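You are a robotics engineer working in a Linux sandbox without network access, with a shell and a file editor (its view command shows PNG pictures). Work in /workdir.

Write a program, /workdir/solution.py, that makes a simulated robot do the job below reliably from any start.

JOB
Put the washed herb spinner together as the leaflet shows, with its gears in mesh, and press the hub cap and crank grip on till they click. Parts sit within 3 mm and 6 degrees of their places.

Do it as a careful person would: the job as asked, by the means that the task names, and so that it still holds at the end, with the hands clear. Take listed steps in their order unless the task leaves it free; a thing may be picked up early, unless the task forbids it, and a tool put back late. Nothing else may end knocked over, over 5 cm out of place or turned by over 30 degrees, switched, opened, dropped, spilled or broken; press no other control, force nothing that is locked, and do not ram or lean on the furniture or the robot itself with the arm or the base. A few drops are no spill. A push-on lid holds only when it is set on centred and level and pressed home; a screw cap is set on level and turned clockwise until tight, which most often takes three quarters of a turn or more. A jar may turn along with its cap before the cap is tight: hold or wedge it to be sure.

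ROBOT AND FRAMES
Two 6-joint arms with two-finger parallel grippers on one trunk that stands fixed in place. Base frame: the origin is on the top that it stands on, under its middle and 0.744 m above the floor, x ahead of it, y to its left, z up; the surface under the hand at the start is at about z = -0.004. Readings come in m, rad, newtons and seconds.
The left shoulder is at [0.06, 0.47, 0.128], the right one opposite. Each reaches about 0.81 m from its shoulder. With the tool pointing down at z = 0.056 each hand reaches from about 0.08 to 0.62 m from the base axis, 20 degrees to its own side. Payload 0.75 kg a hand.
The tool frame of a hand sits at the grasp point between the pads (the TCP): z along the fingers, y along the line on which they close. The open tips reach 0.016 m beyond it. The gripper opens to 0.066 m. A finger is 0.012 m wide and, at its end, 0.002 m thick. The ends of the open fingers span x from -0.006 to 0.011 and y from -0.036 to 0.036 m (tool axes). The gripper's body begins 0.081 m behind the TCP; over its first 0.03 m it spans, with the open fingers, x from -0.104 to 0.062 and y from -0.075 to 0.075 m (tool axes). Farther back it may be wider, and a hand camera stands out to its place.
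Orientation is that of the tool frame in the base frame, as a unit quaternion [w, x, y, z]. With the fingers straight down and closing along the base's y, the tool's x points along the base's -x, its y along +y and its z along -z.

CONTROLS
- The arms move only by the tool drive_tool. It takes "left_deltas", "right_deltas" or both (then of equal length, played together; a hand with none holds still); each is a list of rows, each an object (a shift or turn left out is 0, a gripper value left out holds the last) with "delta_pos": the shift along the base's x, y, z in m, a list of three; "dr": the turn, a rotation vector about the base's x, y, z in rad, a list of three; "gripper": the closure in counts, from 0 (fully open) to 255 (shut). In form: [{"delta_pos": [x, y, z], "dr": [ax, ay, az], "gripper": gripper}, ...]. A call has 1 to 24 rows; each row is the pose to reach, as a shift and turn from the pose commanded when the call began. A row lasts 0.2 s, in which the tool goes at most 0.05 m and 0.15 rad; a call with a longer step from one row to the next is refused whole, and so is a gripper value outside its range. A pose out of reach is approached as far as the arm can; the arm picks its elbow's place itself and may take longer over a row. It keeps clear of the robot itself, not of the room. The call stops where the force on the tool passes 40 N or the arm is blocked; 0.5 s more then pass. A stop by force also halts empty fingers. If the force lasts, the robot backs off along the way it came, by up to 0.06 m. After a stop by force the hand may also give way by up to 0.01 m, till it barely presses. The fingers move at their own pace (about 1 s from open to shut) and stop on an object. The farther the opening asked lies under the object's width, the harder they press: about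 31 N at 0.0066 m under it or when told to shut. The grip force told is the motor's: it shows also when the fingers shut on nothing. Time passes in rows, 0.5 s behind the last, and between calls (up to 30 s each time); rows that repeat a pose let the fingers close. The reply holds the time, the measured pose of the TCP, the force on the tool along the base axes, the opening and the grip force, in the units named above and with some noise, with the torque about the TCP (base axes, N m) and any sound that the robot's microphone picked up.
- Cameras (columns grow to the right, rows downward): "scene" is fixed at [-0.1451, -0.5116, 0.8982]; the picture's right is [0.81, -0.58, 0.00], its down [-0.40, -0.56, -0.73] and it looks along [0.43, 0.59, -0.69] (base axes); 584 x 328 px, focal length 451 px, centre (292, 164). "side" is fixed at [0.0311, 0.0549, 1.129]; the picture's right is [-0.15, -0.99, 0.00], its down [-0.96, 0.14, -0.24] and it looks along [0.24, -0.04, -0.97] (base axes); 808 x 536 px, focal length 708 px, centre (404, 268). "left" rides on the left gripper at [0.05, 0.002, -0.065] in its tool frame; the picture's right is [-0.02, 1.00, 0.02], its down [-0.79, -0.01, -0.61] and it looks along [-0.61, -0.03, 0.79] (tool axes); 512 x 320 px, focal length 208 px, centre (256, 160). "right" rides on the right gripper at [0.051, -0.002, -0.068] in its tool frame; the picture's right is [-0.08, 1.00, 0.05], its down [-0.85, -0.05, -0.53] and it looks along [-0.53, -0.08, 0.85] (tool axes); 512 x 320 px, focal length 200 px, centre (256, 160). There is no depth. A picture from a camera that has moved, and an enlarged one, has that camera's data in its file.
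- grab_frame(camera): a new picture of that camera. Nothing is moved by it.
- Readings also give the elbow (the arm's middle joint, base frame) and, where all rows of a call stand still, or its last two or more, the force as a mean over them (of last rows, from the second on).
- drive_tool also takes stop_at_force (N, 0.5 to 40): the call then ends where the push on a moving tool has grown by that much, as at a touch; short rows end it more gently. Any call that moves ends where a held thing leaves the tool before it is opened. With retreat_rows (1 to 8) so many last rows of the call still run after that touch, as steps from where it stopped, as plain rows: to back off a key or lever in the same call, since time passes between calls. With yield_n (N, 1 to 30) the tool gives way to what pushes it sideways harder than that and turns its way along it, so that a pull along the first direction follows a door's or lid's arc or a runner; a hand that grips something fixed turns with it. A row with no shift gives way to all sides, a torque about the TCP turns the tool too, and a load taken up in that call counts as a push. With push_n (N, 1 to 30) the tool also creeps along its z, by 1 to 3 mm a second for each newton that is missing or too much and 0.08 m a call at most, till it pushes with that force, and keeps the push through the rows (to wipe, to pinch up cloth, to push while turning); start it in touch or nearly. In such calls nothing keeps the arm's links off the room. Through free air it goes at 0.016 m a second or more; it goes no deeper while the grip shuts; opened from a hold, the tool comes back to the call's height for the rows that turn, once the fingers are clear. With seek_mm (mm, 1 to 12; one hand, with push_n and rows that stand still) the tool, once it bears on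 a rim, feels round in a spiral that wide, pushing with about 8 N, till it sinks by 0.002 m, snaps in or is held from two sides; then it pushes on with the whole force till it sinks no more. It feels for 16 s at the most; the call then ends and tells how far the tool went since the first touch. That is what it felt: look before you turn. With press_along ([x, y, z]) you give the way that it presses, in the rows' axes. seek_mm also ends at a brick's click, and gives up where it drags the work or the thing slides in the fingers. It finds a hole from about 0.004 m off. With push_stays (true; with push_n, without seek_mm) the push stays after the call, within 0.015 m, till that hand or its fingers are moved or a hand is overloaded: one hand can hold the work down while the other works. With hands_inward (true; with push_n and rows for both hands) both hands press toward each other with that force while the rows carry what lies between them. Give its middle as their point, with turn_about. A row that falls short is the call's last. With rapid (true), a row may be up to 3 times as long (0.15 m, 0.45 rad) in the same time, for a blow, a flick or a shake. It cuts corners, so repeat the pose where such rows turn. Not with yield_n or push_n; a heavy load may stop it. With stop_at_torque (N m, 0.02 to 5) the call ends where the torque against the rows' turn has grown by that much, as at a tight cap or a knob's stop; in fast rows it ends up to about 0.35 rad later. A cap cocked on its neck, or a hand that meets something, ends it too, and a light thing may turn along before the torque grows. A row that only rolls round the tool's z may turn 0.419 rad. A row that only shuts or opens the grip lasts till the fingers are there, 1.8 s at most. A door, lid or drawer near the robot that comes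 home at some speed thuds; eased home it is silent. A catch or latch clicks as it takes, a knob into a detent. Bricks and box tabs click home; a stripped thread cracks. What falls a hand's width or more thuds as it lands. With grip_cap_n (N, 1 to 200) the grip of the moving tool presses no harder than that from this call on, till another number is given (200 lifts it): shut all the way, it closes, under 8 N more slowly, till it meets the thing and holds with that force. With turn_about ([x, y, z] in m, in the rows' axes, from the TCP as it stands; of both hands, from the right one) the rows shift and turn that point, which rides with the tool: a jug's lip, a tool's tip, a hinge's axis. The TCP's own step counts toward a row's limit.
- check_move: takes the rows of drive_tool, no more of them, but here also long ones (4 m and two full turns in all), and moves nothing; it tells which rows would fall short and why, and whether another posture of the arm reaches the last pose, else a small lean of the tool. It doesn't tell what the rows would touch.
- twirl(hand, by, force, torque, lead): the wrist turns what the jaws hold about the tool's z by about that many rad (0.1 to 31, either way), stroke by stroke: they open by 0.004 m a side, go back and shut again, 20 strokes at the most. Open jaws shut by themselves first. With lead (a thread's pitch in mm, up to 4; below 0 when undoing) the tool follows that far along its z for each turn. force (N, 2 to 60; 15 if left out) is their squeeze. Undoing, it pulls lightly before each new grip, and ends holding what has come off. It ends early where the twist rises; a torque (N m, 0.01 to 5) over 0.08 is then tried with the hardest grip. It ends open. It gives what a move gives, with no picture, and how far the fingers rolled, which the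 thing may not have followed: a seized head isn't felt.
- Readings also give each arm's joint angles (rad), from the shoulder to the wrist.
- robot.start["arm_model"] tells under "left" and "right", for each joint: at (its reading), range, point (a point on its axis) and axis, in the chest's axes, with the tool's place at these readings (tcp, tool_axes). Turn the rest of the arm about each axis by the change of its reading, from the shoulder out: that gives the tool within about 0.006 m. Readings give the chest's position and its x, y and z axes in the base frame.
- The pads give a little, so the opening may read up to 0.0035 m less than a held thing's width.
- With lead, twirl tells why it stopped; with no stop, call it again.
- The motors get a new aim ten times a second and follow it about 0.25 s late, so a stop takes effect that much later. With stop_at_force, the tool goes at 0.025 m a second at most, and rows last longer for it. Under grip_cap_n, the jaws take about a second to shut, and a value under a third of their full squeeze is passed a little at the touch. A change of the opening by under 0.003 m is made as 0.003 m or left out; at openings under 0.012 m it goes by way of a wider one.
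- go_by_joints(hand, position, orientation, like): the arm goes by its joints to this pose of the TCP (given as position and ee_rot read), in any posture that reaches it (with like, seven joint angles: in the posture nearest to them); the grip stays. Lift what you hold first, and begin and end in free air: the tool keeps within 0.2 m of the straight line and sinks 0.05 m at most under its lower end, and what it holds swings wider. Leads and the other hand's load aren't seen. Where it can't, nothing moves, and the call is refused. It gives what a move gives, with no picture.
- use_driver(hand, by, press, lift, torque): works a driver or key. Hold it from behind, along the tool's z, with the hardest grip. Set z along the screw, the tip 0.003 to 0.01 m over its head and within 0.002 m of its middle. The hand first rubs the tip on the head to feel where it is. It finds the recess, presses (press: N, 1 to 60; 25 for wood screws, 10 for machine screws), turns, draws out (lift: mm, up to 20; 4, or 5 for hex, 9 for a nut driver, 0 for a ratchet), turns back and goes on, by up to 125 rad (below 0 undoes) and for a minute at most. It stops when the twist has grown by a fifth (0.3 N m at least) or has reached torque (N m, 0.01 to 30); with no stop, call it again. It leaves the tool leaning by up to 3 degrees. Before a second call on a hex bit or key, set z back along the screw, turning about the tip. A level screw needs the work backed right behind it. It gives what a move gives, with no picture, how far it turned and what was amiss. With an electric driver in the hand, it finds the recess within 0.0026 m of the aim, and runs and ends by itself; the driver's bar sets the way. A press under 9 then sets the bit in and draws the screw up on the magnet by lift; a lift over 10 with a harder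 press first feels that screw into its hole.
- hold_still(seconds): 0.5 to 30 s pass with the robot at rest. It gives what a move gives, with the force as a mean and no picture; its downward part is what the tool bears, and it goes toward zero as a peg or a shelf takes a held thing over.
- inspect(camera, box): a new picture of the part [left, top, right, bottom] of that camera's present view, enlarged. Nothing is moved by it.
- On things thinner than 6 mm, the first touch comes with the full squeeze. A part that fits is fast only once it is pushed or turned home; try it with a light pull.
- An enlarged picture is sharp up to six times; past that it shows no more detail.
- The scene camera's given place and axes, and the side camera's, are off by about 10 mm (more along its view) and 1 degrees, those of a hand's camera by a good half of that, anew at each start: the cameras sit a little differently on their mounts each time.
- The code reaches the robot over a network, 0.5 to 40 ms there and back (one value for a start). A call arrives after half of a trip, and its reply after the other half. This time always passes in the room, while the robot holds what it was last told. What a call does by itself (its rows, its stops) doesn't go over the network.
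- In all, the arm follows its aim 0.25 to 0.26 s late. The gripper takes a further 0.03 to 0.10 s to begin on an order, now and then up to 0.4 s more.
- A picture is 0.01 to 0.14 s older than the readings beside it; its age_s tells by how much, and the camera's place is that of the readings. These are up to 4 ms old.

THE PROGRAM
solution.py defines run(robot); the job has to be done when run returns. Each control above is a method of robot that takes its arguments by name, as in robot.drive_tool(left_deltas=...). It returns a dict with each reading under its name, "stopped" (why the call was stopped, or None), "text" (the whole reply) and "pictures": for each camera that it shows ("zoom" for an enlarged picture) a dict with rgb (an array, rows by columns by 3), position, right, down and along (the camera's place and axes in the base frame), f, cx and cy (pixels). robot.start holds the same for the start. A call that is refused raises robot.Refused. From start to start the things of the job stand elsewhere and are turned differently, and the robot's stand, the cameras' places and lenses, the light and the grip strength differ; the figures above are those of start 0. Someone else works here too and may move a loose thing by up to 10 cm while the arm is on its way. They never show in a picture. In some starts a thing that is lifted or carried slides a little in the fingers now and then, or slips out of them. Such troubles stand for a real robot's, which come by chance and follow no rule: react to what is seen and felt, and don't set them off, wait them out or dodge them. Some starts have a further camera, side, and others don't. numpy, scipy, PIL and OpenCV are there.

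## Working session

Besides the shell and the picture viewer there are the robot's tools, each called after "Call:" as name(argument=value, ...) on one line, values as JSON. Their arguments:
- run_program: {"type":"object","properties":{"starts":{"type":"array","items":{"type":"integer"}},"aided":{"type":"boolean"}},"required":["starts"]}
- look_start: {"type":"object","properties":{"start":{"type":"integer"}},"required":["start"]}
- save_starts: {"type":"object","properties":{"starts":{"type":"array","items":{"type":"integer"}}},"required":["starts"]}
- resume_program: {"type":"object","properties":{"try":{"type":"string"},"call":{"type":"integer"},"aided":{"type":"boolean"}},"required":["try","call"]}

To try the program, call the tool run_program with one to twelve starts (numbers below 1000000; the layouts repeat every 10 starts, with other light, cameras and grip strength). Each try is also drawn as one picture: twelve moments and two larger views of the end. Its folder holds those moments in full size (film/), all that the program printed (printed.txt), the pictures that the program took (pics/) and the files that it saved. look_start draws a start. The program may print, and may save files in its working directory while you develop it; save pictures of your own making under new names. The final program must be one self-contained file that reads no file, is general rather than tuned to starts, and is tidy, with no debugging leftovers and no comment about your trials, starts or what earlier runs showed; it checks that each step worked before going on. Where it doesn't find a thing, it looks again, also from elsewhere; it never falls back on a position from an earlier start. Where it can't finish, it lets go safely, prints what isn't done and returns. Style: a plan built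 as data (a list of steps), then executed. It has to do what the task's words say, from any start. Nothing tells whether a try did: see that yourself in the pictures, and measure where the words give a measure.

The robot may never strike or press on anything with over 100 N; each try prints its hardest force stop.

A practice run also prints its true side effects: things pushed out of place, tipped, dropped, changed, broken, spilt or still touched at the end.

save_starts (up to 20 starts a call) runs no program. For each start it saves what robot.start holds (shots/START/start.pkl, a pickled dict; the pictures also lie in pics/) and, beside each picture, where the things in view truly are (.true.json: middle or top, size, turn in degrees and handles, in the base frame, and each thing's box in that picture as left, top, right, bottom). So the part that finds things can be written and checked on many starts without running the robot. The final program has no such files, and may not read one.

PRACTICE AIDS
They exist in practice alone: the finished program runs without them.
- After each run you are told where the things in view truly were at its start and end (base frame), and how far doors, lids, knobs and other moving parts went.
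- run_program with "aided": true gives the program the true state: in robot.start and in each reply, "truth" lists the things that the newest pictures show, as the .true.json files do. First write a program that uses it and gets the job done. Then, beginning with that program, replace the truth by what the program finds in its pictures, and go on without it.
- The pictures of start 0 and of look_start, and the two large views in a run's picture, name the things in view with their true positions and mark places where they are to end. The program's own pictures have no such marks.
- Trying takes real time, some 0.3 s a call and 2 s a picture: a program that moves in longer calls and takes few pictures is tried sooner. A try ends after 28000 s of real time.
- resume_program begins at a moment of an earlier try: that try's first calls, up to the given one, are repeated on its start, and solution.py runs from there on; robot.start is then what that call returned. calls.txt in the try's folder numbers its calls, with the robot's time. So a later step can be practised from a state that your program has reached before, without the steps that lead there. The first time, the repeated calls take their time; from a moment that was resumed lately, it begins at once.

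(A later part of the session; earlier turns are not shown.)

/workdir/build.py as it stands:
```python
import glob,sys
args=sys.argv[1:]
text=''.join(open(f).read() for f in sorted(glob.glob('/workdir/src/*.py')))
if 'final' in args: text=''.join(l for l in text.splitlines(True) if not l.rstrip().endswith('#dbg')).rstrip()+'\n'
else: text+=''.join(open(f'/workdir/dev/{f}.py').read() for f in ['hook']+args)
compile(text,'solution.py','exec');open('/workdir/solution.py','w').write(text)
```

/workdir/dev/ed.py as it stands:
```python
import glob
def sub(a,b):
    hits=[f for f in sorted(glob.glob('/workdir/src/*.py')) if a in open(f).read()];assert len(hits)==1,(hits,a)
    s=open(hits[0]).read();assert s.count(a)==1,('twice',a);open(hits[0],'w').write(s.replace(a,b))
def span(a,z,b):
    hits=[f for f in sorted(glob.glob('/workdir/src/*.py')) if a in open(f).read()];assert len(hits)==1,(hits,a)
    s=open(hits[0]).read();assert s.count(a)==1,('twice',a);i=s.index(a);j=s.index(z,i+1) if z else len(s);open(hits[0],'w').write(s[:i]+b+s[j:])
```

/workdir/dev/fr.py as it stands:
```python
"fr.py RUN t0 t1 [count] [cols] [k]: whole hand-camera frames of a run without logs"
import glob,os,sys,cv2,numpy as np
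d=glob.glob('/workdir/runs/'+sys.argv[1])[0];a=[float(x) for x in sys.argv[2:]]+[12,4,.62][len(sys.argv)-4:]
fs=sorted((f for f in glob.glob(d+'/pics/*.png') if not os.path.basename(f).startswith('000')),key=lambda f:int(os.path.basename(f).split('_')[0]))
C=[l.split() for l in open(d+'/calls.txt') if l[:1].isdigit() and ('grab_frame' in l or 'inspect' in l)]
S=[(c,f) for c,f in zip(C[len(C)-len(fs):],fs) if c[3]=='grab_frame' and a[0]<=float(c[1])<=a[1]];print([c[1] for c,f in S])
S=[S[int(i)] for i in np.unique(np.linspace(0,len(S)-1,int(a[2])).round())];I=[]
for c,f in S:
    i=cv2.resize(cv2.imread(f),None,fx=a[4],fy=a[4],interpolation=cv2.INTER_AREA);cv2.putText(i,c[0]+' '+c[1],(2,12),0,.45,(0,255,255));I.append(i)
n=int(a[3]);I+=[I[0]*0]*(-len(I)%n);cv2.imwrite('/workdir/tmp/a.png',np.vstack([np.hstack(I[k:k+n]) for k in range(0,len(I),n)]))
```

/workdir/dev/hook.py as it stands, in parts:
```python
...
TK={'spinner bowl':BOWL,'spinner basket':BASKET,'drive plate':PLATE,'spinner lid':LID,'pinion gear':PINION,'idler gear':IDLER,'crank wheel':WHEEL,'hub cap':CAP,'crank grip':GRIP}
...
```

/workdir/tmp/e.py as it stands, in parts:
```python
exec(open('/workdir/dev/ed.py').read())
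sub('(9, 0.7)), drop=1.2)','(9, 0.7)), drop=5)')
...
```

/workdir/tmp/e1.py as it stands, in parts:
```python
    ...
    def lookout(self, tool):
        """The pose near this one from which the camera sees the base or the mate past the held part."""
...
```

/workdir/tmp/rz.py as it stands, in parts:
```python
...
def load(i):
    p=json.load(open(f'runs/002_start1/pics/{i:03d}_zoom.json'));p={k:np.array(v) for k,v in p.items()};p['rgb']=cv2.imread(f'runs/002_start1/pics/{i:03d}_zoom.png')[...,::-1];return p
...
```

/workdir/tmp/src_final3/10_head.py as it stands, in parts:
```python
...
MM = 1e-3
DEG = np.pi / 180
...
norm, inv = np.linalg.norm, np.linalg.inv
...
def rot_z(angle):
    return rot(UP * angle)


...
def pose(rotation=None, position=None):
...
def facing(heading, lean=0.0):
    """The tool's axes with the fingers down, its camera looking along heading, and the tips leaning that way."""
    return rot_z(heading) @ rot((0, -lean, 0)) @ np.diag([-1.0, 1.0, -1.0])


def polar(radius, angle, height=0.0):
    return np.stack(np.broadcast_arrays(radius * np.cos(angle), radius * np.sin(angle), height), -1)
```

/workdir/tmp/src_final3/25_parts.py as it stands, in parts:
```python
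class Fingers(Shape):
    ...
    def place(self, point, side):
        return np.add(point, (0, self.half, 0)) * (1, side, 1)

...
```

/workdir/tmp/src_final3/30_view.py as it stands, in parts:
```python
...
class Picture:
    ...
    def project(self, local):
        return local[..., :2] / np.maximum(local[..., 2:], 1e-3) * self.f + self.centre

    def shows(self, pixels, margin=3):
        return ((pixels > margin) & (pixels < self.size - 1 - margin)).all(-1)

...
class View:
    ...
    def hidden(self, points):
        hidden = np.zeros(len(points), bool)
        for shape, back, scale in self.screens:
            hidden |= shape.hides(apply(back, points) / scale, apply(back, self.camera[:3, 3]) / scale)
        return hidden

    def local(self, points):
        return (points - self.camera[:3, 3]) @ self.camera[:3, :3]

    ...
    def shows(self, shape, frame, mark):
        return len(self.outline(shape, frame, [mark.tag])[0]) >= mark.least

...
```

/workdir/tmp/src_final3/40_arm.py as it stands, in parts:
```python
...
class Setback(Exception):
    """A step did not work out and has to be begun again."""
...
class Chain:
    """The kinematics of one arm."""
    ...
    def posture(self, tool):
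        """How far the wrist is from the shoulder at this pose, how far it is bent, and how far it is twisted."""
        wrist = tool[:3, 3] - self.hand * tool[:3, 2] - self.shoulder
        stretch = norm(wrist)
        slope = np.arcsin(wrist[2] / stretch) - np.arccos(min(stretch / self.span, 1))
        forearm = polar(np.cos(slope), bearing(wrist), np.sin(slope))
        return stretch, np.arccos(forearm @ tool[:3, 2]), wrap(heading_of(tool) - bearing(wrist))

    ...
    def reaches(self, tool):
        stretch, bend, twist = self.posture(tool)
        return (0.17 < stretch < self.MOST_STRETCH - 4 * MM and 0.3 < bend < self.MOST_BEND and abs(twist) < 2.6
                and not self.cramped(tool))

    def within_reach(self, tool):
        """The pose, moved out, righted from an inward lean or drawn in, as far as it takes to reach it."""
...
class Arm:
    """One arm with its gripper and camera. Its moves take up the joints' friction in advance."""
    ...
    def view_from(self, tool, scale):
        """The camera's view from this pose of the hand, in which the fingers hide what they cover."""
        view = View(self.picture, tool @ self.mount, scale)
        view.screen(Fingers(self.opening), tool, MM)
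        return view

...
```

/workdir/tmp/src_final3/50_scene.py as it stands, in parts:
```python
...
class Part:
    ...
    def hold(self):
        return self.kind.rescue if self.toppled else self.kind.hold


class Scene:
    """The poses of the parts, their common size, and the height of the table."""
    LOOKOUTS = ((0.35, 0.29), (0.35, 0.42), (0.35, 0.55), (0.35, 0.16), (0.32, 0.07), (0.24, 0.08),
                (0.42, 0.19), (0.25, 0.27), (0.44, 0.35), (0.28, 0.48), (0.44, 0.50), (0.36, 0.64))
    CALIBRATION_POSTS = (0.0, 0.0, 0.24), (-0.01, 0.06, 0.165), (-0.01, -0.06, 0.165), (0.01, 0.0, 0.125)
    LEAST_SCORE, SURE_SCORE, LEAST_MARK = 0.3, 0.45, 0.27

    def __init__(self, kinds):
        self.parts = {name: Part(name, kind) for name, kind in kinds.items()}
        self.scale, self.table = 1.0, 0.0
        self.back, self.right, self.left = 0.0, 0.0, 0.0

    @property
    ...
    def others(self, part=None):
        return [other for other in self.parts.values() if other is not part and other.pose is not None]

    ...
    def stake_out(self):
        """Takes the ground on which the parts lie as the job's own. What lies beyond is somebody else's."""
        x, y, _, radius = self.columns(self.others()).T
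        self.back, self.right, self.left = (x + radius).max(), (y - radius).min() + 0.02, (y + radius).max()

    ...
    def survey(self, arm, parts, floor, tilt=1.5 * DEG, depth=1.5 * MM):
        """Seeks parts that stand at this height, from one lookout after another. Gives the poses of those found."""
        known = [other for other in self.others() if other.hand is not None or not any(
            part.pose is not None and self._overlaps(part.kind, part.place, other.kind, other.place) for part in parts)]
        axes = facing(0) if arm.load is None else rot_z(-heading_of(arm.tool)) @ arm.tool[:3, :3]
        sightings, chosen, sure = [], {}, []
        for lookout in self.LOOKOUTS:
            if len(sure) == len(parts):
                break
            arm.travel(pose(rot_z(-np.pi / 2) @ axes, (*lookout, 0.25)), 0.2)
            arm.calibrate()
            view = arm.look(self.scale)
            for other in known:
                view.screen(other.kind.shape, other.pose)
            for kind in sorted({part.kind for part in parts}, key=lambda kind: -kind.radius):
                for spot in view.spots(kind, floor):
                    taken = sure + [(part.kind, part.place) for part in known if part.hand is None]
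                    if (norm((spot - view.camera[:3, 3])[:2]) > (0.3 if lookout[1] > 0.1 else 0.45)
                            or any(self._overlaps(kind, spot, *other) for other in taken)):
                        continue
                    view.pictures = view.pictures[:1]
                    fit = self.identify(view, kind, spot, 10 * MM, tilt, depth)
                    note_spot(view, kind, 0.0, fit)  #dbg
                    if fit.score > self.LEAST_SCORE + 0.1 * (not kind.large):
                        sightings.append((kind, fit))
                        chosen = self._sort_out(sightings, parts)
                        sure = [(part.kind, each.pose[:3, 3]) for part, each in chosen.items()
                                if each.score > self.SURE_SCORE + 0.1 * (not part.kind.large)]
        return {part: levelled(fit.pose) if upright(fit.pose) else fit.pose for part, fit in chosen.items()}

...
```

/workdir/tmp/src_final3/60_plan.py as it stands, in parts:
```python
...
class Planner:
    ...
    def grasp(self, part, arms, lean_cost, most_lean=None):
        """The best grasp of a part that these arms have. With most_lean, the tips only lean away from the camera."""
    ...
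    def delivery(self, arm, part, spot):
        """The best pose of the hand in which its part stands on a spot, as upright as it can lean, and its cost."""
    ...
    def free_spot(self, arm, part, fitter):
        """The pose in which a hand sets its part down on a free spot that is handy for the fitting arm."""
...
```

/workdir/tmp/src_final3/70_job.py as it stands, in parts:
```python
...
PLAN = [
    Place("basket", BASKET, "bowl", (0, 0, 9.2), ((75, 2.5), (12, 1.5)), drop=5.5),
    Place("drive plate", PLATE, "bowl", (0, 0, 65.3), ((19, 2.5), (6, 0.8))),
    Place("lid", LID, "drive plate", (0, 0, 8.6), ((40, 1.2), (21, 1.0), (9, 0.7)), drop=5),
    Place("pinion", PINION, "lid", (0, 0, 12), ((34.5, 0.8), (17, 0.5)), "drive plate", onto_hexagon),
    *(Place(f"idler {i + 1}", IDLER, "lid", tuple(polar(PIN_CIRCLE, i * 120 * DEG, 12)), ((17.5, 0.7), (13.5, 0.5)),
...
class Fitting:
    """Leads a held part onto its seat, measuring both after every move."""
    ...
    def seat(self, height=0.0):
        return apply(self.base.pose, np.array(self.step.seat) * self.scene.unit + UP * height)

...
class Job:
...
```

```bash
cd /workdir && cat > tmp/cover.py <<'EOF'
exec(open('/workdir/dev/load.py').read())
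class R_: 
    Refused=Exception
def arm_of(n):
    r=R_();r.start=pickle.load(open(f'/workdir/shots/{n}/start.pkl','rb'));return Arm(r,'left')
arms=[arm_of(n) for n in (0,142,3)]
xs,ys=np.arange(0.10,0.62,0.02),np.arange(0.64,-0.32,-0.02)
G=np.array([(x,y,0.005) for x in xs for y in ys])
ring=polar(0.016,np.arange(8)*np.pi/4)
def cover(x,y,h,far=None):
    ok=np.ones(len(G),bool)
    for arm in arms:
        tool=arm.chain.within_reach(pose(facing(h*DEG),(x,y,0.25)));v=arm.view_from(tool,1.0)
        P=(G[:,None]+ring).reshape(-1,3);p=v.pictures[0]
        s=p.shows(p.project(v.local(P)),0)&~v.hidden(P)&(v.local(P)[:,2]>0)
        d=norm((G-v.camera[:3,3])[:,:2],axis=1)
        ok&=s.reshape(len(G),-1).all(1)&(d<(far or (0.3 if y>0.1 else 0.45)))
    return ok,d,tool
def show(C):
    M=C.reshape(len(xs),len(ys));print('     '+''.join('%-5d'%round(y*100) for y in ys[::5]))
    for x,row in list(zip(xs,M))[::-1]: print('%.2f'%x,''.join('.' if c==0 else str(min(int(c),9)) for c in row))
if __name__=='__main__':
    show(sum(cover(*(tuple(l)+(-90,))[:3])[0].astype(int) for l in Scene.LOOKOUTS))
    P=set()
    for f in glob.glob('/workdir/shots/*/pics/*.true.json'):
        j=json.load(open(f));j=j if isinstance(j,list) else j.get('things',j.get('truth'))
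        P|={(round(t['centre'][0],2),round(t['centre'][1],2)) for t in j if t['name'] in TK and not TK[t['name']].large}
    C=np.zeros(len(G))
    for p in P: C[norm(G[:,:2]-p,axis=1).argmin()]+=1
    show(C)
EOF
python tmp/cover.py; ls shots | wc -l
```

```text
     64   54   44   34   24   14   4    -6   -16  -26  
0.60 111122222222112222221122222222111221............
0.58 111122222232212222221123222222122221............
0.56 111122123322212223321122332222222221............
0.54 11112113333332333332223333322322331.............
0.52 11112113333333332343333333324333332...........1.
0.50 11112213333333232344334433334333332.........111.
0.48 11112213333433242344333343335333331.......11111.
0.46 111122244444333433454444334454334421....11111111
0.44 111122244445433444554444444455444421..1111111111
0.42 111122234445543444554445444455444332211111112221
0.40 111112224445543443664445444455444332211111222221
0.38 111112224445544554664445444446444432211122222221
0.36 111112224445544554654445544456444432212222222222
0.34 .11112224445433354654335555456544443322222222222
0.32 .11112224444433343654333344445444443322222222222
0.30 .11112224444433343454333344445433333322222222222
0.28 .11112224444433343454333344445433333322222222222
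0.26 .1111.111444433343354332344445433333222222222222
0.24 .1111.111323322322244331233343322233222222222222
0.22 .1111.111322332222244221233332322211122222222222
0.20 .11111111322332212243221233332322211111122222222
0.18 ..1111111222111111242221123333322211111111222222
0.16 ..111111122111111..22222113323322211111111111222
0.14 ..111121122111111..12222..11132221...11111111111
0.12 ..1111211221121111.12222..111232211....111111111
0.10 ...11..1112112111...2222..111222211.......11111.
     64   54   44   34   24   14   4    -6   -16  -26  
0.60 ................................................
0.58 ................................................
0.56 ................................................
0.54 ................................................
0.52 .........1......................................
0.50 ................................................
0.48 ............1...................................
0.46 ................................................
0.44 ................................................
0.42 .........1..............................1.......
0.40 .......................................1........
0.38 .....1...............................1.1........
0.36 .........1.........................1.1..........
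0.34 .....1...............................1..........
0.32 ........................1............2..2.......
0.30 ......21...............1....1.............1.....
0.28 ......1..............................1.1........
0.26 ..................1.1.121.1...1........1........
0.24 .......1............11...21.1...................
0.22 ...................1....2...1..1.1..............
0.20 ..................1.1...21..1...................
0.18 .....................1...........1..............
0.16 ....................11.................1........
0.14 ................................................
0.12 ................................................
0.10 ................................................
41
```

```bash
cd /workdir && cat > tmp/cover2.py <<'EOF'
__name__='x';exec(open('/workdir/tmp/cover.py').read())
C=sum(cover(*l,-90)[0].astype(int) for l in Scene.LOOKOUTS)
cands=[]
for x in np.arange(0.2,0.48,0.04):
  for y in np.arange(0.06,0.62,0.04):
    for h in (-130,-110,-70,-55,-30,0):
        t=pose(facing(h*DEG),(x,y,0.25))
        if arms[0].chain.reaches(t): cands.append(((round(x,2),round(y,2),h),cover(x,y,h,0.45 if y<0.2 else 0.3)[0]))
for k in range(4):
    l,ok=max(cands,key=lambda c:(c[1]*np.choose(C.clip(0,2),[3,1,0])).sum());C=C+ok;print([float(v) for v in l],(C==0).sum(),(C==1).sum(),arms[0].chain.posture(pose(facing(l[2]*DEG),(*l[:2],0.25))))
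show(C);print(Chain.MOST_STRETCH,[round(arms[0].chain.posture(pose(facing(-90*DEG),(*l,0.25)))[0],3) for l in Scene.LOOKOUTS][3:7])
EOF
python tmp/cover2.py
```

```text
[0.32, 0.06, -55.0] 67 305 (np.float64(0.5824169154109), np.float64(1.8763807422261007), np.float64(0.04571579819125571))
[0.32, 0.06, -130.0] 45 247 (np.float64(0.5824169154109), np.float64(1.8763807422261007), np.float64(-1.2632811408044913))
[0.28, 0.62, -110.0] 31 176 (np.float64(0.4176235905175227), np.float64(1.6398140193490098), np.float64(-2.5182810706722996))
[0.24, 0.34, -130.0] 23 147 (np.float64(0.3909085102127446), np.float64(1.6678864241868467), np.float64(-1.6434429873533996))
     64   54   44   34   24   14   4    -6   -16  -26  
0.60 11112222222211222222113333322211122111111111....
0.58 111122222232212222221234333222122222111111111...
0.56 111122123322212223321233443322222222111111111...
0.54 11112223333332333332234444432322332112222222221.
0.52 111132244333333323433444444343333431222222222231
0.50 11113324443333232344335544445333343222222222333.
0.48 111133244444332423443344544464334432222222333321
0.46 111233355554333433454446545565445543222233332222
0.44 111233355545433444554455665566555643223333222222
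0.42 111233345445543444554556565566555554433332223332
0.40 111223335445543443665556556566556554433222333332
0.38 111223335445544554665556555557566654432233333332
0.36 112223334445544554665556655567566654433333333222
0.34 .12223335445433354665446666467766665533322222222
0.32 .12223335555543343765444444447666665532222222222
0.30 .12223335555543344565444344446655555533222222222
0.28 .22223335555543344565444344456555555433333322222
0.26 .22221222555543354465442344556545555433333333332
0.24 .22221222434432433355442233454433455444333333333
0.22 .22221222433442333355332334443433333344433333333
0.20 .22222222433433323354332345543433323333344333333
0.18 112222222333222222353332245544333322333333433333
0.16 112222222332222221133333335433323322233333332333
0.14 112211222332222221123333223213222211123322222221
0.12 112211212331232222123334222212322221111222222221
0.10 11121..1122223221111333422221222212111111122221.
0.592 [np.float64(0.533), np.float64(0.575), np.float64(0.537), np.float64(0.558)]
```

```bash
cd /workdir && python - <<'EOF'
exec(open('dev/ed.py').read())
span("    LOOKOUTS = (","    CALIBRATION_POSTS","""    # x, y and heading of the hand, and how far it seeks from there
    LOOKOUTS = ((0.35, 0.29, -90, 0.3), (0.35, 0.42, -90, 0.3), (0.35, 0.55, -90, 0.3), (0.35, 0.16, -90, 0.3),
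                (0.32, 0.07, -90, 0.45), (0.33, 0.08, -55, 0.45), (0.24, 0.08, -90, 0.45), (0.32, 0.07, -130, 0.45),
                (0.42, 0.19, -90, 0.45), (0.25, 0.27, -90, 0.3), (0.26, 0.34, -130, 0.3), (0.44, 0.35, -90, 0.3),
                (0.28, 0.48, -90, 0.3), (0.44, 0.50, -90, 0.3), (0.36, 0.64, -90, 0.3))
""")
sub("for lookout in self.LOOKOUTS:","for x, y, heading, reach in self.LOOKOUTS:")
sub("pose(rot_z(-np.pi / 2) @ axes, (*lookout, 0.25))","pose(rot_z(heading * DEG) @ axes, (x, y, 0.25))")
sub("> (0.3 if lookout[1] > 0.1 else 0.45)","> reach")
EOF
sed -i 's/cover(\*(tuple(l)+(-90,))\[:3\])/cover(*l)/' tmp/cover.py; python tmp/cover.py | head -27 | sed -n '1,12p;24,27p'
cat > tmp/variants.py <<'EOF'
exec(open('/workdir/dev/load.py').read())
V={}
for d in sorted(glob.glob('/workdir/shots/*'),key=lambda d:int(d.split('/')[-1])):
    n=int(d.split('/')[-1]);P={}
    for f in glob.glob(d+'/pics/*.true.json'):
        j=json.load(open(f));j=j if isinstance(j,list) else j.get('things',j.get('truth'))
        for t in j:
            if t['name'] in TK and 'idler' not in t['name']: P[t['name']]=np.array(t['centre'][:2])
    for Q,ns in V.setdefault(n%10,[]):
        if all(norm(P[k]-Q[k])<0.008 for k in P if k in Q): ns.append(n);Q.update(P);break
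    else: V[n%10].append((P,[n]))
for k in sorted(V): print(k,[ns for _,ns in V[k]])
EOF
```

```text
     64   54   44   34   24   14   4    -6   -16  -26  
0.60 1111222222221122222212333322221112321122211.....
0.58 11112222223221222222223433322212223222222111....
0.56 111122123322212223322233443222222343222222111...
0.54 1111211333333233333233444442232234323333332222..
0.52 111121133333333323434444444343334432333333222221
0.50 11112213333333232344345544445334443333333332333.
0.48 11112213333433242344334564446344443333333343322.
0.46 111122244444333433454466555565445644333344422222
0.44 111122244445433444554556665566555644334444322222
0.42 111122234445543444555556666566556555544433323332
0.40 111112224445543443665556566566566555544333433332
0.16 ..1111111221222221133333335444333322333332222332
0.14 ..1111211221222221123334222224223211122222222221
0.12 ..1111211222232212123334222212422221111222222211
0.10 ...11..1113223211.11334421211222222111111122221.
```

Call:
save_starts(starts=[5000,5001,5002,5003,5004,5005,5006,5007,5008,5009,770010,770011,770012,770013,770014,770015,770016,770017,770018,770019])

```text
shots/5000: start.pkl, pics/000_scene.true.json, pics/000_right.true.json, pics/000_left.true.json, pics/000_side.true.json
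shots/5001: start.pkl, pics/000_scene.true.json, pics/000_right.true.json, pics/000_left.true.json, pics/000_side.true.json
shots/5002: start.pkl, pics/000_scene.true.json, pics/000_right.true.json, pics/000_left.true.json, pics/000_side.true.json
shots/5003: start.pkl, pics/000_scene.true.json, pics/000_right.true.json, pics/000_left.true.json, pics/000_side.true.json
shots/5004: start.pkl, pics/000_scene.true.json, pics/000_right.true.json, pics/000_left.true.json, pics/000_side.true.json
shots/5005: start.pkl, pics/000_scene.true.json, pics/000_right.true.json, pics/000_left.true.json, pics/000_side.true.json
shots/5006: start.pkl, pics/000_scene.true.json, pics/000_right.true.json, pics/000_left.true.json, pics/000_side.true.json
shots/5007: start.pkl, pics/000_scene.true.json, pics/000_right.true.json, pics/000_left.true.json, pics/000_side.true.json
shots/5008: start.pkl, pics/000_scene.true.json, pics/000_right.true.json, pics/000_left.true.json, pics/000_side.true.json
shots/5009: start.pkl, pics/000_scene.true.json, pics/000_right.true.json, pics/000_left.true.json, pics/000_side.true.json
shots/770010: start.pkl, pics/000_scene.true.json, pics/000_right.true.json, pics/000_left.true.json, pics/000_side.true.json
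shots/770011: start.pkl, pics/000_scene.true.json, pics/000_right.true.json, pics/000_left.true.json, pics/000_side.true.json
shots/770012: start.pkl, pics/000_scene.true.json, pics/000_right.true.json, pics/000_left.true.json, pics/000_side.true.json
shots/770013: start.pkl, pics/000_scene.true.json, pics/000_right.true.json, pics/000_left.true.json, pics/000_side.true.json
shots/770014: start.pkl, pics/000_scene.true.json, pics/000_right.true.json, pics/000_left.true.json, pics/000_side.true.json
shots/770015: start.pkl, pics/000_scene.true.json, pics/000_right.true.json, pics/000_left.true.json, pics/000_side.true.json
shots/770016: start.pkl, pics/000_scene.true.json, pics/000_right.true.json, pics/000_left.true.json, pics/000_side.true.json
shots/770017: start.pkl, pics/000_scene.true.json, pics/000_right.true.json, pics/000_left.true.json, pics/000_side.true.json
shots/770018: start.pkl, pics/000_scene.true.json, pics/000_right.true.json, pics/000_left.true.json, pics/000_side.true.json
shots/770019: start.pkl, pics/000_scene.true.json, pics/000_right.true.json, pics/000_left.true.json, pics/000_side.true.json
```

```bash
cd /workdir && python tmp/variants.py
```

```text
0 [[0, 10, 1000, 1010, 5000, 770010]]
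1 [[1, 11, 1001, 1011, 5001, 770011]]
2 [[2, 12, 142, 1002, 1012, 5002, 770012]]
3 [[3, 13, 1003, 1013, 5003, 770013]]
4 [[4, 14, 44, 1004, 1014, 5004, 770014]]
5 [[5, 15, 1005, 1015, 5005, 770015]]
6 [[6, 16, 1006, 1016, 5006, 770016]]
7 [[7, 17, 1007, 1017, 5007, 770017]]
8 [[8, 18, 1008, 1018, 5008, 770018]]
9 [[9, 19, 1009, 5009, 770019]]
```

```bash
cd /workdir; cat > tmp/randlay.py <<'EOF'
exec(open('/workdir/dev/load.py').read())
class R_: Refused=Exception
r=R_();r.start=pickle.load(open('/workdir/shots/0/start.pkl','rb'))
rng=np.random.default_rng(int(sys.argv[1]));U_=rng.uniform
Z={'bowl':(.35,.47,.09,.26),'basket':(.22,.55,.30,.46),'drive plate':(.22,.55,.30,.46),'lid':(.25,.52,-.1,.07),'crank wheel':(.22,.5,-.1,.06)}
bad=0;N=int(sys.argv[2]);det=0
for k in range(N):
    job=Job(r,PLAN);S=job.scene;S.table=-0.004
    for p in S.parts.values():
        z=Z.get(p.name,(.14,.54,-.22,.56))
        for _ in range(3000):
            c=np.array([U_(*z[:2]),U_(*z[2:]),S.table])
            sh=min(norm(c[:2]-(.06,s)) for s in(.47,-.47))
            if .17<sh<.63 and all(norm((c-o.place)[:2])>(p.kind.radius+o.kind.radius+15)*MM for o in S.others(p)): break
        else: break
        p.pose=pose(rot_z(U_(-130,-50)*DEG),c)
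    else:
        S.stake_out();P=job.planner;F,H=job.fitter,job.helper;why=None
        def shift(p,g):
            t=g.tool(p,S.unit);p.hand=inv(t)@p.pose;g.arm.opening=p.hold.width*MM
            try: t=P.free_spot(g.arm,p,F);p.pose=t@p.hand
            finally: p.hand=None
        try:
            p=b=S.parts['bowl']
            if norm((b.place-F.chain.shoulder)[:2])>0.515:
                g=P.grasp(b,[F],3.0,30)
                if np.isinf(g.cost): raise Setback('bowl ungraspable')
                shift(b,g)
            b.seated=True
            for st in PLAN:
                if not isinstance(st,Place): continue
                p=S.parts[st.part];at=p.place.copy();g=P.grasp(p,[F],3.0,p.kind.lean)
                if g.cost>5+3*p.kind.large:
                    d=P.grasp(p,[F,H],1.0)
                    if d.cost<g.cost-2: shift(p,d);det+=1;g=P.grasp(p,[F],3.0,p.kind.lean)
                if np.isinf(g.cost): raise Setback('no grasp')
                p.hand=inv(g.tool(p,S.unit))@p.pose;F.opening=p.hold.width*MM;f=Fitting(job,st)
                t,c=P.delivery(F,p,f.seat(S.stack_top-f.seat()[2]+.02))
                if np.isinf(c): raise Setback('no delivery')
                p.pose=pose((t@p.hand)[:3,:3],f.seat());p.hand=None;p.seated=True
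        except Setback as s:
            bad+=1;o=min(S.others(p),key=lambda o:norm((o.place-p.place)[:2])-o.kind.radius*MM)
            print(k,p.name,p.place[:2].round(3),s,'| nearest',o.name,round(norm((o.place-p.place)[:2])/MM-o.kind.radius-p.kind.radius),'bowl',b.place[:2].round(2),flush=True)
print(bad,'of',N,'detours',det)
EOF
(timeout 550 python tmp/randlay.py 1 40 > tmp/rl1.txt 2>&1 &) ; timeout 550 python tmp/randlay.py 2 40 > tmp/rl2.txt 2>&1; sleep 15; cat tmp/rl1.txt tmp/rl2.txt | head -40
```

```text
2 idler 2 [0.53 0.09] no grasp | nearest lid 12 bowl [0.44 0.15]
1 of 40 detours 108
0 of 40 detours 105
```

```bash
cd /workdir && python build.py final && python tmp/lint.py; awk 'length>120' solution.py | head; grep -n "dbg\|note(\|note_\|open(" solution.py | head; cp solution.py tmp/final_v4.py; rm -rf tmp/src_final4; cp -r src tmp/src_final4; md5sum solution.py; python dev/fr.py 058_start136 10 400 12 4 .62 > /dev/null
```

```text
['snap']
0453bc3448ecfb4e7e4e1c2f020ea221  solution.py
```

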